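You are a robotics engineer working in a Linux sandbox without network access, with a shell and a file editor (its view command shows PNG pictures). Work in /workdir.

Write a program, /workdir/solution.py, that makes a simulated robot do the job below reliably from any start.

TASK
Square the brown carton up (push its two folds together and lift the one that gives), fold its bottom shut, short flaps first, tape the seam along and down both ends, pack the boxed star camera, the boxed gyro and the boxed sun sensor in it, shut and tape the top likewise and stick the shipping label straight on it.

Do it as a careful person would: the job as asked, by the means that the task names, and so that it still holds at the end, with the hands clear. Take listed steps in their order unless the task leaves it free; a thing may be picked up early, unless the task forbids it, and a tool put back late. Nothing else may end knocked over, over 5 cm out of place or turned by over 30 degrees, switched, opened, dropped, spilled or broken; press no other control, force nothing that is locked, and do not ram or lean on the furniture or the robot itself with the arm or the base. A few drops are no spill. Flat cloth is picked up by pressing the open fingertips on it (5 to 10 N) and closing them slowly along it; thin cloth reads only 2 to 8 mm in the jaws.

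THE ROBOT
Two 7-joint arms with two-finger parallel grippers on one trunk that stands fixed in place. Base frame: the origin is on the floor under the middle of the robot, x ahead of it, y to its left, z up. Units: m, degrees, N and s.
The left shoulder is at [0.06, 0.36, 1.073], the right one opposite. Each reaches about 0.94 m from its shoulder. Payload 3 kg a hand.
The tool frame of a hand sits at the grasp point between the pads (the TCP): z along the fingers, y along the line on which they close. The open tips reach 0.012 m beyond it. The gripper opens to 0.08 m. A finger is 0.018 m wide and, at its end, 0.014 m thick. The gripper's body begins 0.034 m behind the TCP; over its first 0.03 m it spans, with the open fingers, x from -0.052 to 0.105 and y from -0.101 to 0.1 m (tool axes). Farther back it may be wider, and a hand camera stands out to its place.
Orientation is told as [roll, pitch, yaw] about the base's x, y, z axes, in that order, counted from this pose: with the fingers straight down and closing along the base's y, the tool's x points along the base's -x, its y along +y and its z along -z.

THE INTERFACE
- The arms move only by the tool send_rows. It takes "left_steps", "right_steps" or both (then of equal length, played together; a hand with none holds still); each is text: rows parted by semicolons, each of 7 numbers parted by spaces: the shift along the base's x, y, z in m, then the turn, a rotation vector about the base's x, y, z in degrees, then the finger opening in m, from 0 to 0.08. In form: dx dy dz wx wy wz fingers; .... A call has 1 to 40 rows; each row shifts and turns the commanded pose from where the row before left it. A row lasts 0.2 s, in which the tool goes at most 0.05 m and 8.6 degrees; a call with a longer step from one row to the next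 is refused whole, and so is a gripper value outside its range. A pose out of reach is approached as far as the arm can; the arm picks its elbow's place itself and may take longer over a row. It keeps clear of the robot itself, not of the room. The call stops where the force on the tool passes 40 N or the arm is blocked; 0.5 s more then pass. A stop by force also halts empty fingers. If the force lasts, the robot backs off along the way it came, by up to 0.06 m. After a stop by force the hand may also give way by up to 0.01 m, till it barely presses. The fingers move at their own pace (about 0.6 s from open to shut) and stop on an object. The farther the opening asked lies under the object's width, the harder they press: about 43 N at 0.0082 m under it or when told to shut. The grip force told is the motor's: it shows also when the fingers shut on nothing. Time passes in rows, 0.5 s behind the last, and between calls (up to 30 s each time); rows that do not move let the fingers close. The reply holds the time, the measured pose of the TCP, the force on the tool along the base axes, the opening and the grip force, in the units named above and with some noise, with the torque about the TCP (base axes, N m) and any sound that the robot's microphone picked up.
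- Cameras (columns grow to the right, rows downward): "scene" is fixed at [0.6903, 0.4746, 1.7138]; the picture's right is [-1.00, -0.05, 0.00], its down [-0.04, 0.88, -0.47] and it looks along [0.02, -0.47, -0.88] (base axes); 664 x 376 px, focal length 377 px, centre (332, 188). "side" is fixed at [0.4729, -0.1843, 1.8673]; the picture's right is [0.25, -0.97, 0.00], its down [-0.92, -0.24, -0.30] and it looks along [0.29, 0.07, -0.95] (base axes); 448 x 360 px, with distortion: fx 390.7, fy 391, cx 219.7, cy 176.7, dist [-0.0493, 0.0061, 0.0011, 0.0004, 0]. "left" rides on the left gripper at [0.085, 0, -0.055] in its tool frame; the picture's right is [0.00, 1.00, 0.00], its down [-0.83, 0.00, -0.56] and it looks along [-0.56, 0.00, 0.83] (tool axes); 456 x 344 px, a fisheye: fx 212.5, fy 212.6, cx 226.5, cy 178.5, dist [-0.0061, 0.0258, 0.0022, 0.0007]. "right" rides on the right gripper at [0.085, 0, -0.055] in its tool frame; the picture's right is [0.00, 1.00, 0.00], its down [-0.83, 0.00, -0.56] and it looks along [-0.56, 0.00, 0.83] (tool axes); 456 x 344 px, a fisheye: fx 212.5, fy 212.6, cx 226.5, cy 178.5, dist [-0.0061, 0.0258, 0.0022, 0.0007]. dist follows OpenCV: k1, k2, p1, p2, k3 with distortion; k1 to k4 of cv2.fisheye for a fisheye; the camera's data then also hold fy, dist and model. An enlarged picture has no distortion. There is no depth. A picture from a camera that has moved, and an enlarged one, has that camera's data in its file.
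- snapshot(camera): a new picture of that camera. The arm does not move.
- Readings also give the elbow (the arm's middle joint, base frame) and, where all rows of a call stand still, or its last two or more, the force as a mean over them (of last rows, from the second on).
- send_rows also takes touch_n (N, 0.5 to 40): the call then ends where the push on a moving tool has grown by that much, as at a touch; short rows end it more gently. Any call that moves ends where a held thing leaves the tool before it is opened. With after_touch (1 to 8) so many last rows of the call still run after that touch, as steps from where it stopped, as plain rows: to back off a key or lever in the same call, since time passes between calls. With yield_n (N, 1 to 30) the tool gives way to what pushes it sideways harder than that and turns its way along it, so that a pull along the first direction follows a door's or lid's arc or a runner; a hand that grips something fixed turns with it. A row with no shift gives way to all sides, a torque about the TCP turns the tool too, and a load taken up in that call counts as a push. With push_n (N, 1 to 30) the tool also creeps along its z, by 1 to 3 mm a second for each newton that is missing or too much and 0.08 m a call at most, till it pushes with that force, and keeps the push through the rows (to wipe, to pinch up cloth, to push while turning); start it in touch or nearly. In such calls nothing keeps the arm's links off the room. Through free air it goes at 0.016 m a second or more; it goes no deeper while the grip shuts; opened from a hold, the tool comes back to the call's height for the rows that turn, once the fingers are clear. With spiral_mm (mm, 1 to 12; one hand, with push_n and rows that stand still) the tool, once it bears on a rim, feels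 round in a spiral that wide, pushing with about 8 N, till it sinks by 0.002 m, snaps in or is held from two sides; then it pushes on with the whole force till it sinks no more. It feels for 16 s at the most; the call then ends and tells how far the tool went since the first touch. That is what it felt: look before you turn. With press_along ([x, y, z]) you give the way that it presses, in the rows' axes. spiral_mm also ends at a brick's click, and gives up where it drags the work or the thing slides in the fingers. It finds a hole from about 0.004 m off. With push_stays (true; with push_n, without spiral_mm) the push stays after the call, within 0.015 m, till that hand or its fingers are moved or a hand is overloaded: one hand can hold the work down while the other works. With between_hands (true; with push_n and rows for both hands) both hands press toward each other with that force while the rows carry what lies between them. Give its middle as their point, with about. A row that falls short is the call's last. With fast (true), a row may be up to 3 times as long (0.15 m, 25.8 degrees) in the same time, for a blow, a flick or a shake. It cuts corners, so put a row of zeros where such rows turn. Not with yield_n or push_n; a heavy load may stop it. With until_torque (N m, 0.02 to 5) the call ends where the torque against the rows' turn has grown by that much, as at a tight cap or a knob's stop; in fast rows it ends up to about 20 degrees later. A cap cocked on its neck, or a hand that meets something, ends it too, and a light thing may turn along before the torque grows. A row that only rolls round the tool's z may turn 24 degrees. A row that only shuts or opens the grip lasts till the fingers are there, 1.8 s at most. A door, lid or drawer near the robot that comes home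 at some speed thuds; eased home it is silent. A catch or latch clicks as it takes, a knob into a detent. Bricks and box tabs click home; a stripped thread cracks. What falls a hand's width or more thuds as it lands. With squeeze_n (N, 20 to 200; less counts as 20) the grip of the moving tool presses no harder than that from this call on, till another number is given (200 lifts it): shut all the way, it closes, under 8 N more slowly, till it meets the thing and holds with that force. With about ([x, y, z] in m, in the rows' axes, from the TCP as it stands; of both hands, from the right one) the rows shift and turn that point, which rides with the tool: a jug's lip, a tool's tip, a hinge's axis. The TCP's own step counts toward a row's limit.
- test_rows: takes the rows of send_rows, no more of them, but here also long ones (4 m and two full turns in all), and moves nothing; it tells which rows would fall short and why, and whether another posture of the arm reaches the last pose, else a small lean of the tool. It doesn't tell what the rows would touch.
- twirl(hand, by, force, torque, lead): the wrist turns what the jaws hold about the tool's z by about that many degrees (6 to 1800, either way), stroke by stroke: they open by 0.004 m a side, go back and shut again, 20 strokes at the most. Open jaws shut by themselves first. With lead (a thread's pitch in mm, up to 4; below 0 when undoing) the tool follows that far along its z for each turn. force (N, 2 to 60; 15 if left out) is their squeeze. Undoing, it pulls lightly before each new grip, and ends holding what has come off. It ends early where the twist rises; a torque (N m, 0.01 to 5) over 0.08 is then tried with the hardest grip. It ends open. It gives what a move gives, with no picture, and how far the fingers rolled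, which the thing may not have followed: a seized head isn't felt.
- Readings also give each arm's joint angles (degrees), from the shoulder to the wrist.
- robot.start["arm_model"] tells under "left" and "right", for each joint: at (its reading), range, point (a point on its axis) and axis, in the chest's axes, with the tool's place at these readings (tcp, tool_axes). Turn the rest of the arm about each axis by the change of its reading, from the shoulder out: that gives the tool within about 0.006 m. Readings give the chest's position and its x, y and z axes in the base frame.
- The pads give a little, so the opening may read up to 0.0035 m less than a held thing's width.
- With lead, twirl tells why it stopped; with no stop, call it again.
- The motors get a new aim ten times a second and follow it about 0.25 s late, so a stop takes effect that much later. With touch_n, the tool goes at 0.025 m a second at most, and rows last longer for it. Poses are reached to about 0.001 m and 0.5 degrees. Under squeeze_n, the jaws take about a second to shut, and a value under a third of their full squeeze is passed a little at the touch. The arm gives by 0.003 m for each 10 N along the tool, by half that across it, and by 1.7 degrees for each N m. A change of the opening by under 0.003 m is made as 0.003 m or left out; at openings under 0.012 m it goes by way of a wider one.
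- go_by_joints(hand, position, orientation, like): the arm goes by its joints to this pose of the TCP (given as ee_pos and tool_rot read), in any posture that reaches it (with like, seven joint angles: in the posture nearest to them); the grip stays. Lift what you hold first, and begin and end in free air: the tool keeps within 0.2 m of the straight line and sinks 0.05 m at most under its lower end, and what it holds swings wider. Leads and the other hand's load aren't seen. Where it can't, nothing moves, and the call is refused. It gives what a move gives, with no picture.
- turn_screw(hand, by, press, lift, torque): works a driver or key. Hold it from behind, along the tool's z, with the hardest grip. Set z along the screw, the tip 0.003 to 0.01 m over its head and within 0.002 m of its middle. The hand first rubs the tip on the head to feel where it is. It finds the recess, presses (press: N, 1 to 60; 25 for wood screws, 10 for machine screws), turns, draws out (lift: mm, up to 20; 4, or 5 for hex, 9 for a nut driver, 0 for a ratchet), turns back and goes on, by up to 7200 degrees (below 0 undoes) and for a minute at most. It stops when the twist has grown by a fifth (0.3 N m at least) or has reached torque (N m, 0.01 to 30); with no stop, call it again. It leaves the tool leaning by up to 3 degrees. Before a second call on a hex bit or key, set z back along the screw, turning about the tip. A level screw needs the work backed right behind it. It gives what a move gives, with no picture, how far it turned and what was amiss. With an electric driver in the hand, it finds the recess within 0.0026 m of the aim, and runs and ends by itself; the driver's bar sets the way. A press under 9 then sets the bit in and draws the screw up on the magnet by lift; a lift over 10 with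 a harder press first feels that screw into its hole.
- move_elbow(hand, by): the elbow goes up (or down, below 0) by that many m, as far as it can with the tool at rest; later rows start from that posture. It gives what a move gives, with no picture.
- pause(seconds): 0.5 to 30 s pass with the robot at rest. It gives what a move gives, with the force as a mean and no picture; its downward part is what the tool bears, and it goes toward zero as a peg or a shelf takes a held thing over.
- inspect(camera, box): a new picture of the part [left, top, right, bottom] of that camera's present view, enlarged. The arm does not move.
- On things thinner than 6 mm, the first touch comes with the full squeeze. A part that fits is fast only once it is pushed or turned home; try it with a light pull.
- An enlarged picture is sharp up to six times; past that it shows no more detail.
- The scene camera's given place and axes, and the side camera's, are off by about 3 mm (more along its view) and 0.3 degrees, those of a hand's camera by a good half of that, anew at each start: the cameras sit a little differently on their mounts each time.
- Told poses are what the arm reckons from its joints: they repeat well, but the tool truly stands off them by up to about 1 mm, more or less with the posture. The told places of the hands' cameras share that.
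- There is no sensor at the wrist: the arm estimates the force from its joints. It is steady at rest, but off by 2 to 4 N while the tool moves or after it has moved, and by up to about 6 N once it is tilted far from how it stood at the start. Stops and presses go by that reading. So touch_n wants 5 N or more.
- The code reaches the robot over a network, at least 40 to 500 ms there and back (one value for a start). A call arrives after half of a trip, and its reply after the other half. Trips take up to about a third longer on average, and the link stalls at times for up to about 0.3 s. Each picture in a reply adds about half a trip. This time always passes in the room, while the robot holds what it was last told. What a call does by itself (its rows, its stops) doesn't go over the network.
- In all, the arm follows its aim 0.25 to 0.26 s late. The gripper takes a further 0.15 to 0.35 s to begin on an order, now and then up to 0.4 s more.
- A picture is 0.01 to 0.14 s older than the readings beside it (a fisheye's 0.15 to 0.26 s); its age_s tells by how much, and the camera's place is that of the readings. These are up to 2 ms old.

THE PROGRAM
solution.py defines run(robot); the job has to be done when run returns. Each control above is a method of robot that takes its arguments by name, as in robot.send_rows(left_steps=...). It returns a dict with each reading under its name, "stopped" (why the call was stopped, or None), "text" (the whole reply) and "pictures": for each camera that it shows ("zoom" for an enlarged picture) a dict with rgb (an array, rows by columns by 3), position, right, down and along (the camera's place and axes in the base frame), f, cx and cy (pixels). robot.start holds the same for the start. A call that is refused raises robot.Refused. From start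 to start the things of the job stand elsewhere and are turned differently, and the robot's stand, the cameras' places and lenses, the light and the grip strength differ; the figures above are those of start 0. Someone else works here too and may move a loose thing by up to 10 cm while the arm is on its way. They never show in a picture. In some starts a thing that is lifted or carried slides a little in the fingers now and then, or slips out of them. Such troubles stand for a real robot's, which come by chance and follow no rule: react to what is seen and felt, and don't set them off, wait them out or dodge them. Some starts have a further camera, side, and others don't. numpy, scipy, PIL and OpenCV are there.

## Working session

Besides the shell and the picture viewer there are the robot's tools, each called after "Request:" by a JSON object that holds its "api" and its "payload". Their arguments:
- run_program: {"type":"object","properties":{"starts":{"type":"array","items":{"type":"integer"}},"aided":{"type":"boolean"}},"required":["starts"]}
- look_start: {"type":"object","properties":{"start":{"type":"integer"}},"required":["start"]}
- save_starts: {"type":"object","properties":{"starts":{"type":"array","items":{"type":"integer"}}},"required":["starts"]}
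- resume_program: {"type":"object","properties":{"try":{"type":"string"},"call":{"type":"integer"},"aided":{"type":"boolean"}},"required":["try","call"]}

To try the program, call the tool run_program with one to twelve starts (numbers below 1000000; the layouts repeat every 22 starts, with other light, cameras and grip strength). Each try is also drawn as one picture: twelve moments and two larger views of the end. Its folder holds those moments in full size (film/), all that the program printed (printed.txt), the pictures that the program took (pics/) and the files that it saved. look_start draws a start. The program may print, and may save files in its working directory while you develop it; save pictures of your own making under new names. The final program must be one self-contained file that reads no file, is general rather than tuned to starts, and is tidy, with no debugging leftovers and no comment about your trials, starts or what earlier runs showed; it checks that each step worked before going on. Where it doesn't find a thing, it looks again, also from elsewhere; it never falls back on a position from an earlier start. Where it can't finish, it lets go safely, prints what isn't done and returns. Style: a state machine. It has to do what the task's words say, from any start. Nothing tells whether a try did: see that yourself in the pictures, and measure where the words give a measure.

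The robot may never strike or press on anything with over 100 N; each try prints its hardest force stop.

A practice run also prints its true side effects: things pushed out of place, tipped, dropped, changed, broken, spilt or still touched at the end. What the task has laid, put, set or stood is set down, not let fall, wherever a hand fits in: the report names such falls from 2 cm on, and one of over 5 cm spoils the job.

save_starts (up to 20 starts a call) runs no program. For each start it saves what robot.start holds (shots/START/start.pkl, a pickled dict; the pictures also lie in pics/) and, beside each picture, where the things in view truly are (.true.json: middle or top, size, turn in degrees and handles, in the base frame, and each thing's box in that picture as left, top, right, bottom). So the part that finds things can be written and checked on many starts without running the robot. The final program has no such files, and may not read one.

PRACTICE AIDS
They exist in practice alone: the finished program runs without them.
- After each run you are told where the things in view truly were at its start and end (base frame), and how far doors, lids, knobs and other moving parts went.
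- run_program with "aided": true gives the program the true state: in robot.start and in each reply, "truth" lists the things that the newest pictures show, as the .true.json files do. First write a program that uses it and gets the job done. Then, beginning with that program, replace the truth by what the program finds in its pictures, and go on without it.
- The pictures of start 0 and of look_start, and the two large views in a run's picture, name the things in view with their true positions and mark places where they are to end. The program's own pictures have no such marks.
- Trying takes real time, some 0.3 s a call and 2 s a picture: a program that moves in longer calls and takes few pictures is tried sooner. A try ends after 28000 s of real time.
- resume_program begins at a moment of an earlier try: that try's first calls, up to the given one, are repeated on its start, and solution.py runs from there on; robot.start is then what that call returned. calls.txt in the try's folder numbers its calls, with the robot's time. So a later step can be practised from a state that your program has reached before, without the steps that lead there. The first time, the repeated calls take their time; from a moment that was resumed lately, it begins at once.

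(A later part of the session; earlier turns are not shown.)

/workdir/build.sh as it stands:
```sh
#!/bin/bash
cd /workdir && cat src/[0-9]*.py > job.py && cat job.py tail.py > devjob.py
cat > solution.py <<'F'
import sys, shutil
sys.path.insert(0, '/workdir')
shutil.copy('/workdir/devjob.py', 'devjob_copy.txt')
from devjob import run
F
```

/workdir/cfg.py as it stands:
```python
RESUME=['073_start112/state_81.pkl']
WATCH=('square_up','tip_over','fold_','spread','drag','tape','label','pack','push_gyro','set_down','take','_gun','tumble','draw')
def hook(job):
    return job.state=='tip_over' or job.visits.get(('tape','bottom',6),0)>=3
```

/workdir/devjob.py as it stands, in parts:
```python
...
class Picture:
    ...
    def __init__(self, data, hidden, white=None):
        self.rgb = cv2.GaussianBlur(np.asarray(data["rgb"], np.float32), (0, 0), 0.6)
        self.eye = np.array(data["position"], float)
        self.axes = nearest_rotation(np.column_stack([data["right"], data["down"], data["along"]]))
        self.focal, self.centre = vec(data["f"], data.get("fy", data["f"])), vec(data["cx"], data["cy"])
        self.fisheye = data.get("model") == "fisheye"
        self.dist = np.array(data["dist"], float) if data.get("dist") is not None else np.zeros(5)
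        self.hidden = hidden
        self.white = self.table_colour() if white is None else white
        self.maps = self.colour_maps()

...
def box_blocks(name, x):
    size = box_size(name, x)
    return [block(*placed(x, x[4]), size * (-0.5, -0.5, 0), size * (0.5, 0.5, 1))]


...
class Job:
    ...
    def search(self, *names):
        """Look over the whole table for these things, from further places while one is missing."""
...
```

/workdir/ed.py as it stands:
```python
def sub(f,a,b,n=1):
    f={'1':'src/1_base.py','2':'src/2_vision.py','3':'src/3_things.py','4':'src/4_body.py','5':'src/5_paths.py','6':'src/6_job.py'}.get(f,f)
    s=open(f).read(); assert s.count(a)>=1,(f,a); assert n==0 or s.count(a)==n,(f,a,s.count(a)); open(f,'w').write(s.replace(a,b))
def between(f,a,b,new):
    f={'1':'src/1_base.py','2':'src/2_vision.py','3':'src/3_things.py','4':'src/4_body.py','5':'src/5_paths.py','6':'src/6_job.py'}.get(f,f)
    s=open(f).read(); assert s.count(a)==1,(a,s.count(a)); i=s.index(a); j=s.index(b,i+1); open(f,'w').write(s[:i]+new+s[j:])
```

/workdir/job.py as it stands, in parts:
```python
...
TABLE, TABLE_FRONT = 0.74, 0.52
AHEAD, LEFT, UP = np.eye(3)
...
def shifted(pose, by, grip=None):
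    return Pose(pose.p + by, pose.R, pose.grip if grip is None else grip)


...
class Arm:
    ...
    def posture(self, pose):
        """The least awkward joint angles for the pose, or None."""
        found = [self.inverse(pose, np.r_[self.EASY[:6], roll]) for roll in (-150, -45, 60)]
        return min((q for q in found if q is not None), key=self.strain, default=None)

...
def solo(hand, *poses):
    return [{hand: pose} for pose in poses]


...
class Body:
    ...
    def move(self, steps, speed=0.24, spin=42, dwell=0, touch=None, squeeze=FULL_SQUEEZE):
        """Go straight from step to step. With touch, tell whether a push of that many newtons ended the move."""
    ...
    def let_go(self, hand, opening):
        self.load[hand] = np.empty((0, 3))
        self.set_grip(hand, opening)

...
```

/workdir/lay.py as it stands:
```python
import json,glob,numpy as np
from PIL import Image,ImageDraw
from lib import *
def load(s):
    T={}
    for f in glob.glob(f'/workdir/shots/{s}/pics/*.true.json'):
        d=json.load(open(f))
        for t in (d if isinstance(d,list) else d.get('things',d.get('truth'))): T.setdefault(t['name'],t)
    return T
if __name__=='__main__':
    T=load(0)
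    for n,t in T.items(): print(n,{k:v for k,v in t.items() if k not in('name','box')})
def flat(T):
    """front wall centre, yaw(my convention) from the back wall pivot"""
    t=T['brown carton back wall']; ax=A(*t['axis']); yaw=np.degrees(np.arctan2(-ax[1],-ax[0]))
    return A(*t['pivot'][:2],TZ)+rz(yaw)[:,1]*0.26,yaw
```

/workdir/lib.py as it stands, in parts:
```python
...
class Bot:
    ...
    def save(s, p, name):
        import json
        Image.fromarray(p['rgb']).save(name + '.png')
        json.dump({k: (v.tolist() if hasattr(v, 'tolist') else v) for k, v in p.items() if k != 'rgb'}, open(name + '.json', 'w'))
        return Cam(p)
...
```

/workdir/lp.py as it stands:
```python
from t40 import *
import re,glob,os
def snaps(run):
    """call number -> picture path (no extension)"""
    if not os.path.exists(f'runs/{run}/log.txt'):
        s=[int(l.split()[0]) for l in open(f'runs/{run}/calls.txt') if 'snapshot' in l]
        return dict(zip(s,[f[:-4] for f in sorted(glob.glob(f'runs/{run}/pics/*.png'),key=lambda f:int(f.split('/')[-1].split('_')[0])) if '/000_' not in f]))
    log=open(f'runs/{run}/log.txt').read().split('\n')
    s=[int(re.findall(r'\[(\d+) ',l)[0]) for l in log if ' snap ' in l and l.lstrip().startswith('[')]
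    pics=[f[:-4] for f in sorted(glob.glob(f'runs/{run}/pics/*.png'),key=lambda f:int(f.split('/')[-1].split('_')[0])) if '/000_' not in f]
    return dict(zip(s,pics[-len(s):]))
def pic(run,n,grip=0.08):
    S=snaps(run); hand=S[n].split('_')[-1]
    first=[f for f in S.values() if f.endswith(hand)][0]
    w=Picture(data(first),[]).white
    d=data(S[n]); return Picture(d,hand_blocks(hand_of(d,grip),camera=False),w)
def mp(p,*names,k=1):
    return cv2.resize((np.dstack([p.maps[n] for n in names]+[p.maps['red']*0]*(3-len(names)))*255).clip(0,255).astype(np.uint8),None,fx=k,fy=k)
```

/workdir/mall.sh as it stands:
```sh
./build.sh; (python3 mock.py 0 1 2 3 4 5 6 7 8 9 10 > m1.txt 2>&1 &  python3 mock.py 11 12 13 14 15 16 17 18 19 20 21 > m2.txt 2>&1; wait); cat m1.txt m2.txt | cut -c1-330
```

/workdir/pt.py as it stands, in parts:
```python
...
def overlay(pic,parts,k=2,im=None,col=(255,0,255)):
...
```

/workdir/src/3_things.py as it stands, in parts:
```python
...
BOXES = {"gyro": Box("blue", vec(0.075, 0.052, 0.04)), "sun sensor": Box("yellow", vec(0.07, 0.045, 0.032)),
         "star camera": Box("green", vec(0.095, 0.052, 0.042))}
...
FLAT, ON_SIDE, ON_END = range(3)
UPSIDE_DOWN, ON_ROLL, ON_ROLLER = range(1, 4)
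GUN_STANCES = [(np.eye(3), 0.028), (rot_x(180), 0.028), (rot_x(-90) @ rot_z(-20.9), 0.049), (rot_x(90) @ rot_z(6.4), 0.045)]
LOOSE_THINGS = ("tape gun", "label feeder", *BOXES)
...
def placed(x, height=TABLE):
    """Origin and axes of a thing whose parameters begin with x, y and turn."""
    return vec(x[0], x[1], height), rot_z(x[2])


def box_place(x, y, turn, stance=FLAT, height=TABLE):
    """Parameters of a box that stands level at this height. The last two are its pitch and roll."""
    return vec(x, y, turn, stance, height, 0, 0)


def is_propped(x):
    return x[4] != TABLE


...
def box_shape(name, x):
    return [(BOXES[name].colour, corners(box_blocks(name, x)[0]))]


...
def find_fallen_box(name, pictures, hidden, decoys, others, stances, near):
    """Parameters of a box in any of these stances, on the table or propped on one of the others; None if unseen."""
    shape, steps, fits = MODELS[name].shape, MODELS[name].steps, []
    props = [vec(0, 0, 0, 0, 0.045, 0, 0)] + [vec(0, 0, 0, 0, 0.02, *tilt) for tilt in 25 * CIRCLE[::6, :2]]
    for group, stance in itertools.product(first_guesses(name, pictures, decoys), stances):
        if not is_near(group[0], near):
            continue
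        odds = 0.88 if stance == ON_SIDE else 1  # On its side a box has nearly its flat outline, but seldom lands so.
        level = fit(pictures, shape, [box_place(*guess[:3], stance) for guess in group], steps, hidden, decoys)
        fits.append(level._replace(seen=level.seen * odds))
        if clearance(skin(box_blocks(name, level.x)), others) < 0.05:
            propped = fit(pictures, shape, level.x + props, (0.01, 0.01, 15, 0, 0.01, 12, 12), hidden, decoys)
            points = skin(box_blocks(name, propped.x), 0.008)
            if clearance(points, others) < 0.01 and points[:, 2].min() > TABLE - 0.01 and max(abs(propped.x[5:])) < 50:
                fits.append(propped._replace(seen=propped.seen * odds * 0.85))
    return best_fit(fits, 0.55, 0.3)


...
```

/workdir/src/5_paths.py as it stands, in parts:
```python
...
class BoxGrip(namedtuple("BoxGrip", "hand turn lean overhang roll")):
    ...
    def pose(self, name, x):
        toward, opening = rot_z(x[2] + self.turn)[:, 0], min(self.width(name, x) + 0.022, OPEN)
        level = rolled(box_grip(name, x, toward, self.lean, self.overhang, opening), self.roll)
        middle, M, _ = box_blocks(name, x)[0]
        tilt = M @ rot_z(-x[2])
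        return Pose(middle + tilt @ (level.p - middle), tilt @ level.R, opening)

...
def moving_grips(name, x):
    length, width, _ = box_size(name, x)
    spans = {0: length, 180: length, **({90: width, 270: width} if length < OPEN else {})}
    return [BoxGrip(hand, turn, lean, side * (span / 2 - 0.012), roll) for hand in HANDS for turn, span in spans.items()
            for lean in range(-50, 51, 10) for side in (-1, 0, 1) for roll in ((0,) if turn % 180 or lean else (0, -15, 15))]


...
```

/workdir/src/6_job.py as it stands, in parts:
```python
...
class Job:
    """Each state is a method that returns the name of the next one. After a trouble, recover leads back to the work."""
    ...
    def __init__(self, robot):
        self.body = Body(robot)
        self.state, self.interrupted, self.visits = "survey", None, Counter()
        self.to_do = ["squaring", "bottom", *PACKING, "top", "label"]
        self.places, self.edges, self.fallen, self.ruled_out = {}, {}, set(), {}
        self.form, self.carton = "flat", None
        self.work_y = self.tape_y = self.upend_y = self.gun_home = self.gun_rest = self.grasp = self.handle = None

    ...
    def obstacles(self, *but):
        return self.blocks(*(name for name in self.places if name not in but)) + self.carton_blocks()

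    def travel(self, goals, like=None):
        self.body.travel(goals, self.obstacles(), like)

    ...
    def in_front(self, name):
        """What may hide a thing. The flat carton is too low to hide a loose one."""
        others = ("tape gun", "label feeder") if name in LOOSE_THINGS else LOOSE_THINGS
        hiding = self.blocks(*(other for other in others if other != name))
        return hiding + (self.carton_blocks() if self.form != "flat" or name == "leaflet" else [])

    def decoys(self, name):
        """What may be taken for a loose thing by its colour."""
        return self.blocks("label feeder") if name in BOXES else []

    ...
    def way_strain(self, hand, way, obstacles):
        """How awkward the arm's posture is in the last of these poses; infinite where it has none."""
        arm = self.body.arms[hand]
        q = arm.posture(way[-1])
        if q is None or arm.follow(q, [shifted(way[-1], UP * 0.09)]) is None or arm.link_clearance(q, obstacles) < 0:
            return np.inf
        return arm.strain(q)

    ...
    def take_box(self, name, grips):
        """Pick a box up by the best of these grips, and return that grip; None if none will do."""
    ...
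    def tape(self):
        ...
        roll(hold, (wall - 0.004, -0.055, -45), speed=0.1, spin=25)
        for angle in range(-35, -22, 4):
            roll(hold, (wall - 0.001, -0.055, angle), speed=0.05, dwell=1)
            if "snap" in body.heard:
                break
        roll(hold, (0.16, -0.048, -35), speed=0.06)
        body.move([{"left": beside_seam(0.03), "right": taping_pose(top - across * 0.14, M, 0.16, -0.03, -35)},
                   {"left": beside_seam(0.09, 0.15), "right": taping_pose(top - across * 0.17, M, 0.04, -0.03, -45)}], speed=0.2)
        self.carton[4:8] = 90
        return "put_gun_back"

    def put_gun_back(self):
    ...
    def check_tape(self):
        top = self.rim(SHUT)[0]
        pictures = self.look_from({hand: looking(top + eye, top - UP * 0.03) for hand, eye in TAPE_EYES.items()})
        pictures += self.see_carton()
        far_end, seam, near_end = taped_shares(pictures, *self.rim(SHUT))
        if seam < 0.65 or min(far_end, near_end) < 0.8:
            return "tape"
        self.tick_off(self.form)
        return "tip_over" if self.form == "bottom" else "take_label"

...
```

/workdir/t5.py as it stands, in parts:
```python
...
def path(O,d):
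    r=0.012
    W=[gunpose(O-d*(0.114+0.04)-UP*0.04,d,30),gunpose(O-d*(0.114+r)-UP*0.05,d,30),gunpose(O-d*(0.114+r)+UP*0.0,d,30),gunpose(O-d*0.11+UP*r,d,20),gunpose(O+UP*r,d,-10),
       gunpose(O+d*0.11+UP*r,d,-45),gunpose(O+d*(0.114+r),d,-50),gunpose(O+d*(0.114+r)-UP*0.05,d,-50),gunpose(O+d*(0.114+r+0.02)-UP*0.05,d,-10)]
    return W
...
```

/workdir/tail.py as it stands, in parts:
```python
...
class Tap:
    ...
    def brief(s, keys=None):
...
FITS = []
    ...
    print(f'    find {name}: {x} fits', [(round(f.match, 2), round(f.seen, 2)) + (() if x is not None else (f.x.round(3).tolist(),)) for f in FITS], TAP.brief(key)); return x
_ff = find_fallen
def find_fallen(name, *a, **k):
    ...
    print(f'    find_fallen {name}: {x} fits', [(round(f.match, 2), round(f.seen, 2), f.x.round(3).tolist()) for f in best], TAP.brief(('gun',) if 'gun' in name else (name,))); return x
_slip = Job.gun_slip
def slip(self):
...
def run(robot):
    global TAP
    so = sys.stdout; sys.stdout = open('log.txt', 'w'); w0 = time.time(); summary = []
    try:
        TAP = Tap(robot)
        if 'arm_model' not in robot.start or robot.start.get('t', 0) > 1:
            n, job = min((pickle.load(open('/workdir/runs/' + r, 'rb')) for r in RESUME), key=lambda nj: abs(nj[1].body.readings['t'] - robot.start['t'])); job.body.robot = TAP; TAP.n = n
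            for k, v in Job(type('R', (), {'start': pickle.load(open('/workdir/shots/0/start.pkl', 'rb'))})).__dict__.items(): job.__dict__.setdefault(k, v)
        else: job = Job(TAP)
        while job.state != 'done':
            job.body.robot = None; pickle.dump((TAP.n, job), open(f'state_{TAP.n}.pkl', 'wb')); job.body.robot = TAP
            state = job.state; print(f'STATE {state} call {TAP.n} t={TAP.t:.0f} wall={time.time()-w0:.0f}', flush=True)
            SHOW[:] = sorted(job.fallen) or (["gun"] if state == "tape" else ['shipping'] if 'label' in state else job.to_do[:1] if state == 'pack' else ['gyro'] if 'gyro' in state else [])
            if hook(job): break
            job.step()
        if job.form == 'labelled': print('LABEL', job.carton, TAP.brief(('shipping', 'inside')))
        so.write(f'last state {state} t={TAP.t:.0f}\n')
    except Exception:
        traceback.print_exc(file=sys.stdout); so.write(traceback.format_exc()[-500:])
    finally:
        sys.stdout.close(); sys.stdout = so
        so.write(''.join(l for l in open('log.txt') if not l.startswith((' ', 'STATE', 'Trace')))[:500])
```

```bash
cd /workdir; cat > e3.py <<'E'
from ed import *
sub('3','    return x[4] != TABLE\n','    return np.any(x[4:] != (TABLE, 0, 0))\n')
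t=open('tail.py').read()
a=t.index('_ff = find_fallen'); b=t.index('_slip = Job.gun_slip')
t=t[:a]+'''_ffb, _ffg = find_fallen_box, find_fallen_gun
def told(name, x):
    best = sorted(FITS, key=lambda f: -f.match * f.seen)[:4]
    print(f'    find_fallen {name}: {x} fits', [(round(f.match, 2), round(f.seen, 2), f.x.round(3).tolist()) for f in best], TAP.brief(('gun',) if 'gun' in name else (name,))); return x
def find_fallen_box(name, *a):
    del FITS[:]; return told(name, _ffb(name, *a))
def find_fallen_gun(*a):
    del FITS[:]; return told('tape gun', _ffg(*a))
'''+t[b:]
t=t.replace("job.__dict__.setdefault(k, v)\n","job.__dict__.setdefault(k, v)\n            for k in BOXES:\n                if k in job.places and len(job.places[k]) == 5: job.places[k] = np.r_[job.places[k], 0, 0]\n")
open('tail.py','w').write(t)
E
python3 e3.py; ./build.sh; cat q1.py | head -30; cat t40.py | head -20; cat pt.py | head
```

```text
from pt import *
import lay,os
def truth_places(s):
    T={}
    for k in sorted(map(int,os.listdir('shots'))):
        if k%22==s%22: T={**lay.load(k),**T}
    P={}
    if 'red tape gun' in T: t=T['red tape gun']; P['gun']=vec(*t['centre'][:2],t['yaw'],0)
    else: P['gun']={17:vec(0.866,-0.455,-10,0),21:vec(0.802,-0.221,13,0)}[s%22]
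    t=T['shipping label']; P['feeder']=vec(*t['centre'][:2],t['yaw']+90)
    for n in BOXES: t=T['boxed '+n]; P[n]=vec(*t['centre'][:2],t['yaw'],0,TABLE)
    p,y=lay.flat(T); P['lying']=vec(*p[:2],y,2)
    return P
if __name__=='__main__':
  low=lambda p:p[p[:,2]<TABLE+0.11]
  x0=vec(WORK_X,0,0,2)
  st=[squaring_step(x0,0,0,BESIDE_FOLDS)]+squaring_steps(x0,0,0,SQUARING)
  tp=tipping('lying',vec(WORK_X,0,0,85),0); st+=[tipping_step(tp,sh,g) for sh in (0,1) for g in (0,0.02)]
  A=low(hand_points([q[h] for q in st for h in HANDS]))
  tp=tipping('on end',vec(WORK_X+0.01,0,0),0); st=[tipping_step(tp,sh,g) for sh in (0,1) for g in (0,0.02)]
  tp=tipping('bottom',vec(TAPE_X,0,72),0); st+=[tipping_step(tp,sh,g) for sh in (1,) for g in (0,0.02)]
  B=low(hand_points([q[h] for q in st for h in HANDS]))
  print(len(A),len(B),A.min(0),A.max(0),B.min(0),B.max(0))
  for s in range(22):
    P=truth_places(s); x=P['lying']; fixed=feeder_blocks(P['feeder'])
    out=[]
    for al in (-0.06,0,0.06):
        q=squaring_step(x,0,al,BESIDE_FOLDS._replace(left_tilt=-25,right_tilt=25))
        out.append([round(clearance(hand_points([q[h]]),fixed+gun_blocks(P['gun']))*1000) for h in HANDS])
    print(s,P['feeder'].round(2),P['gun'].round(2),out,'|',[round(clearance(A+LEFT*y,fixed)*1000) for y in np.arange(-0.12,0.05,0.04)],[round(clearance(B+LEFT*y,fixed)*1000) for y in np.arange(-0.08,0.05,0.04)])
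from pt import *
CAM=np.array([0.085,0,-0.055]); 
def hand_of(d,grip=0):
    ax=nearest_rotation(np.column_stack([d['right'],d['down'],d['along']]))
    T=nearest_rotation(np.column_stack([[0,1,0],[-0.83,0,-0.56],[-0.56,0,0.83]]))
    R=ax@T.T; return Pose(np.array(d['position'])-R@CAM,R,grip)
if __name__=='__main__':
    D='runs/049_start0/pics/'
    n,j=None,None
    w=Picture(data(D+'571_left'),[]).white
    d=data(D+'562_left'); pose=hand_of(d); print(pose.p)
    p=Picture(d,hand_blocks(pose,camera=False),w)
    shape=partial(held_label_shape,pose)
    t=time.time(); f=fit([p],shape,[(0,0,a,20,48) for a in (0,-15,15)],(0.004,0.004,4,4,4)); print(f,time.time()-t)
    ims=[overlay(p,shape(f.x))]
    P=[Picture(data(D+k),hand_blocks(hand_of(data(D+k),0.08),camera=False)) for k in ('571_left','572_right')]
    x=np.r_[0.647,-0.026,72,2,90,90,90,90,LABEL_PLACE]
    t=time.time(); f=fit(P,labelled_shape,[x],MODELS['labelled'].steps); print(f,label_on(f.x),time.time()-t)
    ims+=[overlay(q,labelled_shape(f.x)) for q in P]
    Image.fromarray(np.hstack(ims[:2])).save('v/a.png')
"""offline perception helpers"""
import json,pickle,time,sys
import job; from job import *
from PIL import Image
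np.set_printoptions(precision=4,suppress=True,linewidth=200)
def data(path):
    p=json.load(open(path+'.json')); p['rgb']=np.array(Image.open(path+'.png').convert('RGB')); return p
def pose_of(L,h): return Pose(np.array(L[h+'_ee_pos']),Rotation.from_euler('xyz',L[h+'_tool_rot'],degrees=True).as_matrix()@FINGERS_DOWN,L[h+'_grip_width'])
def overlay(pic,parts,k=2,im=None,col=(255,0,255)):
    if im is None: im=cv2.resize(pic.rgb.clip(0,255).astype(np.uint8),None,fx=k,fy=k,interpolation=cv2.INTER_CUBIC)
```

```bash
cd /workdir; sed -i 's/P\[n\]=vec(\*t\[.centre.\]\[:2\],t\[.yaw.\],0,TABLE)/P[n]=box_place(*t["centre"][:2],t["yaw"])/' q1.py; grep -n box_place q1.py; cat > t80.py <<'E'
from lp import *
import __main__
def load(run,n):
    import devjob
    return pickle.load(open(f'runs/{run}/state_{n}.pkl','rb'))[1]
run='073_start115'
j=load(run,246)
for k in BOXES:
    if k in j.places: j.places[k]=np.r_[j.places[k],0,0]
name='star camera'
FITS=[]
_f=job.fit
def f(*a,**k):
    r=_f(*a,**k); FITS.append(r); return r
job.fit=f
ims=[]
for ks in ((245,246),(249,251),(270,272)):
    P=[pic(run,k) for k in ks]; del FITS[:]
    t=time.time(); x=find_fallen_box(name,P,j.in_front(name),j.decoys(name),j.obstacles(name),[0,1,2],None)
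    print(x,round(time.time()-t,1))
    for r in FITS: print('    ',r.x.round(3),round(r.match,2),round(r.seen,2))
    ims.append(np.hstack([overlay(p,box_shape(name,x),k=1) for p in P]))
Image.fromarray(np.vstack(ims)).save('v/a.png')
E
python3 t80.py
```

```text
11:    for n in BOXES: t=T['boxed '+n]; P[n]=box_place(*t["centre"][:2],t["yaw"])
[ 0.7171 -0.4124 60.      0.      0.74    0.      0.    ] 0.7
     [ 0.717 -0.412 60.     0.     0.74   0.     0.   ] 0.9 1.0
     [ 0.707 -0.4   60.     0.     0.771 -3.25   2.438] 1.0 0.95
     [ 0.713 -0.41  60.     1.     0.74   0.     0.   ] 0.87 1.0
     [ 0.704 -0.395 54.844  1.     0.773  5.625  7.375] 0.99 0.94
     [ 0.717 -0.388  3.75   2.     0.74   0.     0.   ] 0.81 0.81
     [  0.704  -0.394  32.344   2.      0.752  96.25  -23.25 ] 0.99 0.96
[ 0.7019 -0.393  58.3594  0.      0.7836 -2.25    0.4375] 1.4
     [ 0.722 -0.384 36.797  0.     0.74   0.     0.   ] 0.76 0.87
     [ 0.702 -0.393 58.359  0.     0.784 -0.188  0.   ] 0.99 0.93
     [ 0.719 -0.384 33.516  1.     0.74   0.     0.   ] 0.77 0.88
     [ 0.703 -0.394 56.953  1.     0.781  2.063 43.   ] 0.95 0.95
     [ 0.709 -0.387 30.469  2.     0.74   0.     0.   ] 0.84 0.87
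     [ 0.7   -0.394 82.031  2.     0.755 47.25  16.625] 0.92 0.87
     [ 0.721 -0.385 36.562  0.     0.74   0.     0.   ] 0.76 0.87
     [ 0.702 -0.393 58.359  0.     0.784 -2.25   0.438] 0.99 0.93
     [ 0.719 -0.384 33.281  1.     0.74   0.     0.   ] 0.77 0.87
     [ 0.704 -0.393 58.594  1.     0.778 -2.812 40.   ] 0.95 0.94
     [ 0.709 -0.386 30.     2.     0.74   0.     0.   ] 0.84 0.87
     [  0.702  -0.393 -31.875   2.      0.759   1.125 -91.188] 0.98 0.92
[ 0.706  -0.3894 53.4375  0.      0.7836 -2.4375 -2.0625] 1.5
     [ 0.726 -0.38  28.594  0.     0.74   0.     0.   ] 0.76 0.85
     [ 0.706 -0.389 53.438  0.     0.784 -1.875 -1.5  ] 0.99 0.94
     [ 0.721 -0.38  31.172  1.     0.74   0.     0.   ] 0.77 0.86
     [ 0.707 -0.39  53.906  1.     0.781 -2.625 43.75 ] 0.97 0.94
     [ 0.712 -0.382 30.     2.     0.74   0.     0.   ] 0.83 0.87
     [  0.707  -0.39  -33.75    2.      0.759  26.812 -84.812] 0.97 0.92
     [ 0.726 -0.381 28.125  0.     0.74   0.     0.   ] 0.76 0.86
     [ 0.706 -0.389 53.438  0.     0.784 -2.438 -2.062] 0.99 0.94
     [ 0.72  -0.381 31.875  1.     0.74   0.     0.   ] 0.77 0.87
     [ 0.707 -0.39  54.375  1.     0.78  -2.437 43.   ] 0.97 0.94
     [ 0.712 -0.383 29.062  2.     0.74   0.     0.   ] 0.83 0.87
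     [  0.707  -0.389 -34.688   2.      0.76   24.375 -85.   ] 0.97 0.91
```

```bash
cd /workdir; cat > t81.py <<'E'
from lp import *
import devjob
FITS=[]
_f=job.fit
def f(*a,**k):
    r=_f(*a,**k); FITS.append(r); return r
job.fit=f
for run in sorted(os.listdir('runs')):
    if run<'056' or not os.path.exists(f'runs/{run}/log.txt'): continue
    log=open(f'runs/{run}/log.txt').read()
    for m in re.finditer(r'STATE set_right call (\d+)(.*?)(?=STATE|\Z)',log,re.S):
        n=int(m[1]); ff=re.search(r'find_fallen (gyro|sun sensor|star camera): .*truth: (.*)',m[2])
        if not ff: continue
        try: j=pickle.load(open(f'runs/{run}/state_{n}.pkl','rb'))[1]
        except Exception as e: print(run,n,e); continue
        name=ff[1]
        for k in BOXES:
            if k in j.places: j.places[k]=np.r_[j.places[k],0,0]
        S=snaps(run); ks=[k for k in S if k>=n][:2]
        if run=='073_start115' and n>250: continue
        try: P=[pic(run,k) for k in ks]
        except Exception as e: print(run,n,e); continue
        del FITS[:]
        x=find_fallen_box(name,P,j.in_front(name),j.decoys(name),j.obstacles(name)+box_blocks(name,j.places[name]),[0,1,2],j.places[name])
        print(run,n,name,x.round(3) if x is not None else None,'|',ff[2][:70])
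        print('      ',[(int(r.x[3]),round(r.match,2),round(r.seen,2))+((r.x[4:].round(3).tolist(),) if is_propped(r.x) else ()) for r in FITS[:6]])
E
python3 t81.py 2>&1 | sed 's/np.float64//g; s/np.float32//g' | cut -c1-290
```

```text
067_start39 25 gyro [  0.903  -0.14  120.469   0.      0.74    0.      0.   ] | gyro [0.904, -0.139, 0.76] y122.0 t0
       [(0, 0.91, 0.83), (0, 0.93, 0.89, [0.739, 6.0, 18.25]), (1, 0.89, 0.82), (1, 0.93, 0.89, [0.737, 6.375, 35.688]), (2, 0.69, 0.72), (2, 0.92, 0.89, [0.725, -53.625, 79.75])]
067_start41 293 sun sensor [ 0.585  0.49  93.75   0.     0.74   0.     0.   ] | sun sensor [0.584, 0.49, 0.756] y92.0 t0
       [(0, 0.96, 0.88), (0, 0.95, 0.91, [0.76, -16.0, -15.0]), (1, 0.87, 0.86), (1, 0.93, 0.94, [0.761, -34.0, -7.5]), (2, 0.77, 0.75), (2, 0.95, 0.94, [0.761, 20.5, -15.0])]
070_start33 217 gyro [  0.587   0.366 -19.219   0.      0.74    0.      0.   ] | gyro [0.587, 0.365, 0.76] y-18.0 t0
       [(0, 0.9, 0.86), (0, 0.94, 0.92, [0.735, 2.5, -10.5]), (1, 0.88, 0.85), (1, 0.92, 0.92, [0.734, -19.688, -4.0]), (2, 0.73, 0.75), (2, 0.91, 0.91, [0.718, -34.5, -1.5])]
070_start33 273 sun sensor [  0.801   0.595 -18.75    0.      0.74    0.      0.   ] | sun sensor [0.798, 0.594, 0.756] y-15.0 t0
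       [(0, 0.96, 0.89), (0, 0.96, 0.91, [0.752, 14.625, -19.0]), (1, 0.91, 0.87), (1, 0.97, 0.93, [0.741, 12.75, 73.0]), (2, 0.73, 0.74), (2, 0.95, 0.93, [0.776, -15.0, -25.125])]
070_start33 325 star camera [ 0.741 -0.436 87.656  0.     0.74   0.     0.   ] | star camera [0.738, -0.44, 0.761] y89.0 t0
       [(0, 0.95, 0.9), (0, 0.98, 0.91, [0.745, -16.875, -9.188]), (1, 0.95, 0.9), (1, 0.98, 0.91, [0.739, -15.0, 80.312]), (2, 0.77, 0.75), (2, 0.96, 0.89, [0.715, 80.5, 12.75])]
070_start33 348 star camera [ 0.741 -0.437 88.125  0.     0.74   0.     0.   ] | star camera [0.737, -0.44, 0.761] y89.0 t0
       [(0, 0.96, 0.89), (0, 0.97, 0.93, [0.738, 0.0, -7.062]), (1, 0.95, 0.9), (1, 0.95, 0.9, [0.736, -15.75, 51.25]), (2, 0.77, 0.76), (2, 0.96, 0.89, [0.718, 76.0, 6.0])]
070_start33 373 star camera [ 0.74  -0.434 87.188  0.     0.74   0.     0.   ] | star camera [0.737, -0.44, 0.761] y89.0 t0
       [(0, 0.95, 0.9), (0, 0.98, 0.92, [0.746, -17.25, -11.062]), (1, 0.95, 0.9), (1, 0.98, 0.92, [0.74, -18.0, 79.0]), (2, 0.77, 0.75), (2, 0.96, 0.88, [0.719, 75.0, 12.25])]
070_start33 396 star camera [ 0.74  -0.435 87.188  0.     0.74   0.     0.   ] | star camera [0.737, -0.44, 0.761] y88.0 t0
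       [(0, 0.95, 0.9), (0, 0.98, 0.91, [0.745, -15.188, -10.0]), (1, 0.95, 0.9), (1, 0.98, 0.92, [0.74, -16.5, 79.75]), (2, 0.77, 0.76), (2, 0.96, 0.88, [0.718, 79.0, 12.0])]
070_start33 420 star camera [ 0.739 -0.434 86.25   0.     0.74   0.     0.   ] | star camera [0.736, -0.439, 0.761] y87.0 t0
       [(0, 0.95, 0.9), (0, 0.98, 0.93, [0.744, -18.0, -10.5]), (1, 0.95, 0.9), (1, 0.98, 0.92, [0.74, -16.125, 79.375]), (2, 0.76, 0.75), (2, 0.96, 0.92, [0.718, 69.375, 1.0])]
070_start33 443 star camera [ 0.738 -0.434 85.781  0.     0.74   0.     0.   ] | star camera [0.735, -0.439, 0.761] y87.0 t0
       [(0, 0.95, 0.9), (0, 0.97, 0.91, [0.745, -16.875, -10.188]), (1, 0.94, 0.9), (1, 0.96, 0.88, [0.74, -10.125, 2.25]), (2, 0.76, 0.74), (2, 0.96, 0.92, [0.719, 67.75, 0.0])]
070_start33 467 star camera [ 0.739 -0.434 86.25   0.     0.74   0.     0.   ] | star camera [0.735, -0.439, 0.761] y87.0 t0
       [(0, 0.95, 0.89), (0, 0.97, 0.92, [0.746, -18.0, -11.312]), (1, 0.94, 0.9), (1, 0.96, 0.88, [0.74, -15.625, 2.25]), (2, 0.78, 0.76), (2, 0.95, 0.89, [0.719, 75.75, -2.0])]
070_start33 490 star camera [ 0.738 -0.434 85.312  0.     0.74   0.     0.   ] | star camera [0.734, -0.439, 0.761] y87.0 t0
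       [(0, 0.95, 0.89), (0, 0.98, 0.91, [0.744, -16.5, -9.188]), (1, 0.95, 0.9), (1, 0.98, 0.91, [0.74, -16.875, 80.125]), (2, 0.77, 0.75), (2, 0.96, 0.92, [0.718, 67.5, 1.0])]
071_start33 229 gyro [ 0.582  0.417 93.75   1.     0.74   0.     0.   ] | gyro [0.579, 0.416, 0.766] y90.0 t90
       [(0, 0.78, 0.78), (0, 0.84, 0.84, [0.744, 0.75, -18.0]), (1, 0.9, 0.82), (1, 0.92, 0.87, [0.74, -9.0, -7.0]), (2, 0.74, 0.74), (2, 0.9, 0.92, [0.73, 3.0, -13.25])]
071_start33 247 gyro [ 0.582  0.451 95.625  2.     0.74   0.     0.   ] | gyro [0.579, 0.45, 0.777] y103.0 t90
       [(0, 0.73, 0.74), (0, 0.81, 0.91, [0.76, -15.0, 85.375]), (1, 0.78, 0.87), (1, 0.92, 0.92, [0.748, 87.625, -28.688]), (2, 0.91, 0.87), (2, 0.94, 0.92, [0.737, -0.0, -3.625])]
071_start33 265 gyro [  0.581   0.45  133.125   0.      0.74    0.      0.   ] | gyro [0.58, 0.449, 0.76] y135.0 t180
       [(0, 0.95, 0.92), (0, 0.97, 0.92, [0.737, 0.75, 3.438]), (1, 0.85, 0.91), (1, 0.89, 0.94, [0.731, -4.688, 2.0]), (2, 0.7, 0.8), (2, 0.97, 0.92, [0.719, -3.0, -87.812])]
071_start33 336 sun sensor [  0.701   0.589 130.547   1.      0.74   -9.25    6.563] | sun sensor [0.7, 0.589, 0.762] y-45.0 t90
       [(0, 0.74, 0.73), (0, 0.78, 0.77, [0.724, 17.25, 0.375]), (1, 0.9, 0.83), (1, 0.97, 0.92, [0.74, -9.25, 6.563]), (2, 0.79, 0.74), (2, 0.91, 0.84, [0.748, 16.687, 6.875])]
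071_start33 356 sun sensor [0.702 0.592 8.438 2.    0.74  0.    0.   ] | sun sensor [0.7, 0.59, 0.775] y79.0 t90
       [(0, 0.64, 0.85), (0, 0.92, 0.86, [0.758, 87.625, 13.5]), (1, 0.68, 0.86), (1, 0.92, 0.88, [0.751, -89.5, 37.5]), (2, 0.92, 0.88), (2, 0.93, 0.88, [0.74, -3.0, 2.0])]
071_start33 379 sun sensor [0.701 0.59  0.    0.    0.74  0.    0.   ] | sun sensor [0.701, 0.589, 0.756] y0.0 t180
       [(0, 0.96, 0.91), (0, 0.97, 0.93, [0.738, -0.375, 1.438]), (1, 0.83, 0.88), (1, 0.95, 0.91, [0.735, -4.125, 40.0]), (2, 0.68, 0.95), (2, 0.94, 0.93, [0.722, 48.0, 70.0])]
071_start33 445 star camera [ 0.663 -0.469 47.812  1.     0.74   0.     0.   ] | star camera [0.66, -0.472, 0.766] y45.0 t90
       [(0, 0.8, 0.76), (0, 0.83, 0.9, [0.749, 9.75, 41.5]), (1, 0.89, 0.83), (1, 0.9, 0.88, [0.742, 8.0, 4.125]), (2, 0.63, 0.66), (2, 0.9, 0.84, [0.719, 97.5, 10.0])]
071_start33 463 star camera [ 0.621 -0.508 52.031  2.     0.74   0.     0.   ] | star camera [0.62, -0.508, 0.787] y0.0 t90
       [(0, 0.6, 0.8), (0, 0.65, 0.8, [0.765, 7.5, -8.125]), (1, 0.64, 0.92), (1, 0.69, 0.9, [0.764, 7.0, -0.75]), (2, 0.91, 0.85), (2, 0.92, 0.9, [0.739, -4.25, 1.5])]
071_start33 488 star camera [ 0.623 -0.506 52.5    2.     0.74   0.     0.   ] | star camera [0.62, -0.508, 0.787] y0.0 t90
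       [(0, 0.55, 0.67), (0, 0.74, 0.79, [0.775, -28.312, -15.188]), (1, 0.59, 0.7), (1, 0.77, 0.82, [0.77, -38.625, -3.375]), (2, 0.87, 0.85), (2, 0.87, 0.87, [0.739, 0.375, 1.5])]
071_start33 512 star camera [  0.62   -0.508 135.938   0.      0.74    0.      0.   ] | star camera [0.619, -0.508, 0.761] y-45.0 t180
       [(0, 0.94, 0.89), (0, 0.94, 0.9, [0.738, -1.5, -2.25]), (1, 0.88, 0.9), (1, 0.93, 0.9, [0.734, 2.5, 9.938]), (2, 0.68, 0.94), (2, 0.91, 0.94, [0.712, -79.0, 12.0])]
073_start115 246 star camera [ 0.703 -0.391 58.125  0.     0.785  2.     0.   ] | star camera [0.701, -0.392, 0.807] y-121.0 t0
       [(0, 0.7, 0.75), (0, 0.98, 0.91, [0.785, 1.313, -0.312]), (1, 0.74, 0.76), (1, 0.93, 0.94, [0.78, 8.25, -3.625]), (2, 0.85, 0.82), (2, 0.89, 0.92, [0.751, 48.188, -18.0])]
```

```bash
cd /workdir; cat > e3.py <<'E'
from ed import *
sub('3','''        odds = 0.88 if stance == ON_SIDE else 1  # On its side a box has nearly its flat outline, but seldom lands so.
''','''        odds = SELDOM if stance == ON_SIDE else 1
''')
sub('3','odds * 0.85','odds * SELDOM')
sub('3','''UPSIDE_DOWN, ON_ROLL, ON_ROLLER = range(1, 4)
''','''UPSIDE_DOWN, ON_ROLL = 1, 2
SELDOM = 0.88  # How much less a fit counts that has a box on its side or propped up.
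''')
sub('6','''        if seam < 0.65 or min(far_end, near_end) < 0.8:
            return "tape"
''','''        if seam < 0.65 or min(far_end, near_end) < 0.8 and self.tapings[self.form] < 3:
            return "tape"
        if min(far_end, near_end) < 0.8:
            print(f"The tape on the {self.form} may not reach down both ends.")
''')
sub('6','''        self.carton[4:8] = 90
        return "put_gun_back"''','''        self.carton[4:8] = 90
        self.tapings[self.form] += 1
        return "put_gun_back"''')
sub('6','''self.state, self.interrupted, self.visits = "survey", None, Counter()''','''self.state, self.interrupted, self.visits, self.tapings = "survey", None, Counter(), Counter()''')
E
python3 e3.py; ./build.sh
cat > exp4.py <<'E'
def perch(job,name,along,across,turn,height):
    body=job.body; g=job.places['tape gun']; origin,M=placed(g)
    x=box_place(*(origin+M@(along,across,0))[:2],g[2]+turn,FLAT,TABLE+height)
    here=job.places[name]
    grips=[k for k in moving_grips(name,here) if k.hand=='right' and k.overhang==0 and abs(k.lean)<=20 and not k.roll and k.turn%180==0]
    grip=job.take_box(name,grips)
    for t in (0,180):
        x[2]+=t; pose=grip.pose(name,x)
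        if body.arms['right'].posture(shifted(pose,UP*0.05)) is not None and job.way_strain('right',[pose],[])<6: break
    job.travel({'right':shifted(pose,UP*0.05)}); body.move(solo('right',shifted(pose,UP*0.004)),speed=0.05)
    body.let_go('right',0.08); body.move(solo('right',shifted(body.aim['right'],UP*0.08)))
    job.grasp=None; job.fallen.add(name); job.interrupted='pack'; job.state='recover'; job.visits.clear(); print('DROPPED',name,TAP.brief((name,)))
def hook(job):
    if job.state=='pack' and not job.fallen:
        if not CASES: return True
        try: perch(job,job.to_do[0],*CASES.pop(0))
        except Trouble as t: print('perch failed',t); job.interrupted='pack'; job.state='recover'
E
cat > cfg.py <<'E'
RESUME=['073_start115/state_231.pkl']
WATCH=('square_up','tip_over','fold_','spread','drag','tape','label','pack','push_gyro','set_down','take','_gun','tumble','draw')
CASES=[(-0.1,-0.05,90,0.045),(0.036,0.0085,40,0.057),(-0.1,0.008,0,0.045),(0.036,-0.06,90,0.057)]
exec(open('/workdir/exp4.py').read())
E
bash mall.sh | grep -v "joints?" | cut -c1-60
```

```text
0 last finish y 0.02 -0.03 0.02 t 730 cpu 9 gyro:l0 (0.62 0.
1 last finish y 0.02 0.0 0.02 t 688 cpu 6 tape:r0 (0.80 -0.3
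2 last finish y 0.02 -0.03 0.02 t 694 cpu 7 star:r-10 (0.70 
3 last finish y 0.02 0.0 0.02 t 701 cpu 9 star:r0 (0.66 -0.4
4 last finish y 0.02 -0.03 0.02 t 704 cpu 7 gyro:l0R (0.58 0
5 last finish y 0.02 -0.03 0.02 t 713 cpu 8 gyro:l0R (0.58 0
6 last finish y 0.02 -0.02 0.02 t 720 cpu 8 sun :l40 (0.62 0
7 last finish y 0.02 -0.03 0.02 t 701 cpu 8 gyro:l-10L (0.70
8 last finish y 0.02 -0.03 0.02 t 699 cpu 8 sun :l0 (0.74 0.
9 last finish y 0.02 0.01 0.02 t 745 cpu 8 gyro:l0 (0.62 0.3
10 last finish y 0.02 0.01 0.02 t 696 cpu 7 star:r0 (0.70 -0
11 last finish y 0.02 -0.02 0.02 t 729 cpu 8 gyro:l0R (0.62 
12 last finish y 0.02 -0.03 0.02 t 702 cpu 8 gyro:l0 (0.70 0
13 last finish y 0.02 -0.03 0.02 t 713 cpu 9 gyro:l0R (0.70 
14 last finish y -0.05 -0.03 -0.05 t 717 cpu 8 gyro:l-10 (0.
15 last finish y 0.02 -0.03 0.02 t 702 cpu 8 gyro:l0 (0.62 0
16 last finish y 0.02 -0.01 0.02 t 715 cpu 8 gyro:l0 (0.70 0
17 last finish y 0.02 -0.03 0.02 t 730 cpu 8 gyro:r40L (0.58
18 last finish y 0.02 -0.03 0.02 t 700 cpu 7 star:r0 (0.70 -
19 last finish y 0.02 -0.03 0.02 t 742 cpu 9 gyro:l0 (0.70 0
20 last finish y 0.02 0.01 0.02 t 733 cpu 7 gyro:l40 (0.58 0
21 last finish y 0.02 -0.02 0.02 t 718 cpu 7 sun :l40 (0.78 
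```

Request:
{"api": "resume_program", "payload": {"try": "073_start115", "call": 231, "aided": true}}

```text
start 115: the program ran to its end; ended at 851 s after 212 calls; force stops 0; side effects: none; picture: runs/075_start115/film.png
truly, at the start (base frame, m): boxed star camera middle [0.713, -0.509, 0.761], turned -102.0 degrees; brown carton inside top [0.676, -0.002, 0.818], turned -106.0 degrees; boxed gyro middle [0.67, 0.225, 0.76], turned 157.0 degrees; boxed sun sensor middle [0.782, 0.215, 0.756], turned -156.0 degrees; shipping label middle [0.711, 0.378, 0.815], turned -78.0 degrees; brown carton right bottom flap middle [0.586, -0.169, 0.744], turned to -0.0 degrees (shut 90.0, open 0.0); label feeder middle [0.736, 0.383, 0.777], turned -78.0 degrees; brown carton back bottom flap middle [0.592, -0.134, 0.751], turned to 0.0 degrees (shut 90.0, open 0.0); brown carton left bottom flap middle [0.647, 0.043, 0.748], turned to 0.0 degrees (shut 90.0, open 0.0); brown carton right wall middle [0.668, -0.192, 0.744], turned to 2.0 degrees (shut 90.0, open 0.0); brown carton back wall middle [0.678, -0.158, 0.751], turned to 178.0 degrees (shut 90.0, open 0.0); brown carton front bottom flap middle [0.633, 0.01, 0.742], turned to 0.0 degrees (shut 90.0, open 0.0); brown carton left wall middle [0.729, 0.02, 0.748], turned to 2.0 degrees (shut 90.0, open 0.0); red tape gun middle [0.719, -0.36, 0.769], turned 6.0 degrees; brown carton back top flap middle [0.763, -0.183, 0.751], turned to 0.0 degrees (shut 90.0, open 0.0); brown carton left top flap middle [0.81, -0.004, 0.748], turned to 0.0 degrees (shut 90.0, open 0.0)
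truly, at the end (base frame, m): brown carton middle [0.536, 0.001, 0.792], turned 88.0 degrees; boxed star camera middle [0.574, -0.515, 0.761], turned 134.0 degrees; brown carton inside top [0.612, -0.002, 0.748], turned 88.0 degrees; boxed gyro middle [0.65, 0.002, 0.763], turned 178.0 degrees; boxed sun sensor middle [0.582, 0.003, 0.761], turned -92.0 degrees; shipping label middle [0.711, 0.378, 0.815], turned -78.0 degrees; label feeder middle [0.736, 0.383, 0.777], turned -78.0 degrees; brown carton right top flap middle [0.616, 0.113, 0.877], turned to 1.2 degrees (shut 90.0, open 0.0); red tape gun middle [0.828, -0.404, 0.769], turned 1.0 degrees; brown carton left top flap middle [0.609, -0.11, 0.877], turned to 0.0 degrees (shut 90.0, open 0.0); brown carton left wall middle [0.609, -0.11, 0.792], turned to 87.5 degrees (shut 90.0, open 0.0); brown carton right wall middle [0.616, 0.113, 0.792], turned to 87.5 degrees (shut 90.0, open 0.0)
truly, parts that move: brown carton right bottom flap turns from 90 (shut) to 0 (open) degrees: -0 at the start, -0 to 152.2 on the way, 89.8 at the end; brown carton back bottom flap turns from 90 (shut) to 0 (open) degrees: 0 at the start, 0 to 90.3 on the way, 90 at the end; brown carton left bottom flap turns from 90 (shut) to 0 (open) degrees: 0 at the start, 0 to 162.6 on the way, 91.9 at the end; brown carton right wall turns from 90 (shut) to 0 (open) degrees: 2 at the start, 2 to 133.6 on the way, 87.5 at the end; brown carton back wall turns from 90 (shut) to 0 (open) degrees: 178 at the start, 46.4 to 178 on the way, 92.5 at the end; brown carton front bottom flap turns from 90 (shut) to 0 (open) degrees: 0 at the start, -1.1 to 90.3 on the way, 90.1 at the end; brown carton left wall turns from 90 (shut) to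 0 (open) degrees: 2 at the start, 2 to 133.6 on the way, 87.5 at the end; brown carton back top flap turns from 90 (shut) to 0 (open) degrees: 0 at the start, -63.5 to 0.9 on the way, -34.3 at the end
last state pack t=850
perch failed the fingers have met something on their way to the star camera
DROPPED star camera truth: star camera [0.832, -0.365, 0.819] y-139.0 t0
DROPPED star camera truth: star camera [0.704, -0.327, 0.766] y179.0 t90
perch failed the star camera lies on another face
```

```bash
cd /workdir; sed 's/np.float64//g; s/np.float32//g' runs/075_start115/log.txt | grep -v "^ *\[\|GRIPF\|find top\|tape gun:" | grep -v "^ *truth" | cut -c1-60,61-330 | sed 's/fits.*truth:/ T:/' | cut -c1-210
```

```text
STATE recover call 231 t=475 wall=0
    find_fallen star camera: [ 0.717  -0.4145 60.      0.      0.74    0.      0.    ] fits [(0.99, 0.96, [0.707, -0.402, 60.0, 0.0, 0.768, -3.0, 1.0]), (0.98, 0.95, [0.707, -0.401, 58.125, 1.0, 0.763, 0.5, 16.
STATE set_right call 246 t=497 wall=39
    find_fallen star camera: [ 0.7015 -0.3925 58.125   0.      0.7838 -1.6875 -1.3125] fits [(0.99, 0.93, [0.702, -0.392, -31.641, 2.0, 0.758, -1.688, -88.0]), (0.99, 0.93, [0.702, -0.392, 58.125, 0.0, 0.784, -
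    find star camera: [ 0.7028 -0.3912 58.125   0.      0.7838 -1.6875 -1.3125]  T: star camera [0.701, -0.392, 0.807] y-121.0 t0
 TEXT stopped in row 1 (right hand): the force on the tool changed by as much as was asked; the commanded pose now lies on the row's line, as far along as the tool got
STATE set_right call 264 t=532 wall=98
    find_fallen star camera: [ 0.5789 -0.5209 46.875   0.      0.74    0.      0.    ]  T: star camera [0.58, -0.521, 0.761] y-135.0 t0
STATE set_right call 269 t=539 wall=112
STATE pack call 269 t=539 wall=112
    find star camera: [ 0.5811 -0.5196 45.      0.      0.74    0.      0.    ]  T: star camera [0.58, -0.521, 0.761] y-135.0 t0
 TEXT stopped in row 4 (right hand): the force on the tool changed by as much as was asked; the commanded pose now lies on the row's line, as far along as the tool got
perch failed the fingers have met something on their way to the star camera
    find star camera: [ 0.6071 -0.5647 47.8125  0.      0.74    0.      0.    ]  T: star camera [0.607, -0.564, 0.761] y-134.0 t0
STATE set_right call 285 t=565 wall=157
STATE pack call 285 t=565 wall=157
    find star camera: [ 0.6085 -0.5629 45.9375  0.      0.74    0.      0.    ]  T: star camera [0.607, -0.564, 0.761] y-134.0 t0
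DROPPED star camera truth: star camera [0.832, -0.365, 0.819] y-139.0 t0
    find_fallen star camera: [ 0.8698 -0.3941 44.0625  0.      0.74    0.      0.    ] fits [(0.95, 0.95, [0.839, -0.37, -44.062, 2.0, 0.76, 9.188, 97.0]), (0.95, 0.94, [0.837, -0.369, 45.938, 0.0, 0.787, -6.18
STATE set_right call 311 t=607 wall=226
    find_fallen star camera: [ 0.8308 -0.366  42.1875  0.      0.7969 -0.9375  1.5   ] fits [(0.99, 0.93, [0.831, -0.366, 42.188, 0.0, 0.797, -0.938, 1.5]), (0.97, 0.95, [0.831, -0.366, 24.375, 2.0, 0.77, -85.7
    find star camera: [ 0.8304 -0.3665 41.25    0.      0.7969 -0.9375  1.5   ]  T: star camera [0.832, -0.365, 0.819] y-139.0 t0
 TEXT stopped in row 1 (right hand): the force on the tool changed by as much as was asked; the commanded pose now lies on the row's line, as far along as the tool got
STATE set_right call 329 t=645 wall=282
    find_fallen star camera: [ 0.7816 -0.5881 45.9375  0.      0.74    0.      0.    ]  T: star camera [0.782, -0.587, 0.761] y-135.0 t0
STATE set_right call 334 t=652 wall=294
STATE pack call 334 t=652 wall=294
    find star camera: [ 0.7835 -0.5865 45.      0.      0.74    0.      0.    ]  T: star camera [0.782, -0.587, 0.761] y-135.0 t0
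DROPPED star camera truth: star camera [0.704, -0.327, 0.766] y179.0 t90
    find_fallen star camera: [ 0.7068 -0.3307 -4.2188  1.      0.74    0.      0.    ] fits [(0.99, 0.93, [0.707, -0.331, -3.75, 1.0, 0.739, 2.0, -7.875]), (0.98, 0.93, [0.711, -0.335, -9.375, 0.0, 0.742, 17.62
STATE set_right call 360 t=692 wall=364
    find_fallen star camera: [ 0.7078 -0.3271 -3.75    0.      0.74    0.      0.    ] fits [(0.97, 0.94, [0.704, -0.33, -63.281, 2.0, 0.72, 81.0, -60.812]), (0.97, 0.92, [0.706, -0.33, -1.875, 1.0, 0.741, -0.0
STATE set_right call 365 t=703 wall=381
 TEXT stopped in row 1 (right hand): the force on the tool changed by as much as was asked; the commanded pose now lies on the row's line, as far along as the tool got
STATE set_right call 376 t=729 wall=420
STATE set_right call 381 t=738 wall=436
STATE pack call 381 t=738 wall=436
    find star camera: [ 0.7103 -0.3271  3.75    0.      0.74    0.      0.    ]  T: star camera [0.704, -0.327, 0.766] y179.0 t90
perch failed the star camera lies on another face
    find_fallen star camera: [ 0.7043 -0.3292 -2.8125  1.      0.74    0.      0.    ]  T: star camera [0.704, -0.327, 0.766] y179.0 t90
STATE set_right call 399 t=766 wall=488
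    find_fallen star camera: [ 0.7053 -0.328  -1.875   1.      0.74    0.      0.    ]  T: star camera [0.704, -0.327, 0.766] y179.0 t90
    find star camera: [ 0.7056 -0.3286 -1.875   1.      0.74    0.      0.    ]  T: star camera [0.704, -0.327, 0.766] y179.0 t90
 TEXT stopped in row 1 (right hand): the force on the tool changed by as much as was asked; the commanded pose now lies on the row's line, as far along as the tool got
STATE set_right call 417 t=802 wall=540
    find_fallen star camera: [  0.5795  -0.5182 -10.3125   2.       0.74     0.       0.    ] fits [(0.91, 0.88, [0.58, -0.518, -10.312, 2.0, 0.74, 0.0, 0.0]), (0.91, 0.88, [0.579, -0.518, -9.375, 2.0, 0.74, 0.
    find star camera: [ 0.5793 -0.5154  2.1094  2.      0.74    0.      0.    ]  T: star camera [0.579, -0.518, 0.787] y-77.0 t90
 TEXT stopped in row 1 (right hand): the force on the tool changed by as much as was asked; the commanded pose now lies on the row's line, as far along as the tool got
STATE set_right call 438 t=842 wall=592
    find_fallen star camera: [  0.5741  -0.5162 133.8281   0.       0.74     0.       0.    ]  T: star camera [0.574, -0.515, 0.761] y134.
STATE set_right call 443 t=850 wall=603
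STATE pack call 443 t=850 wall=603
```

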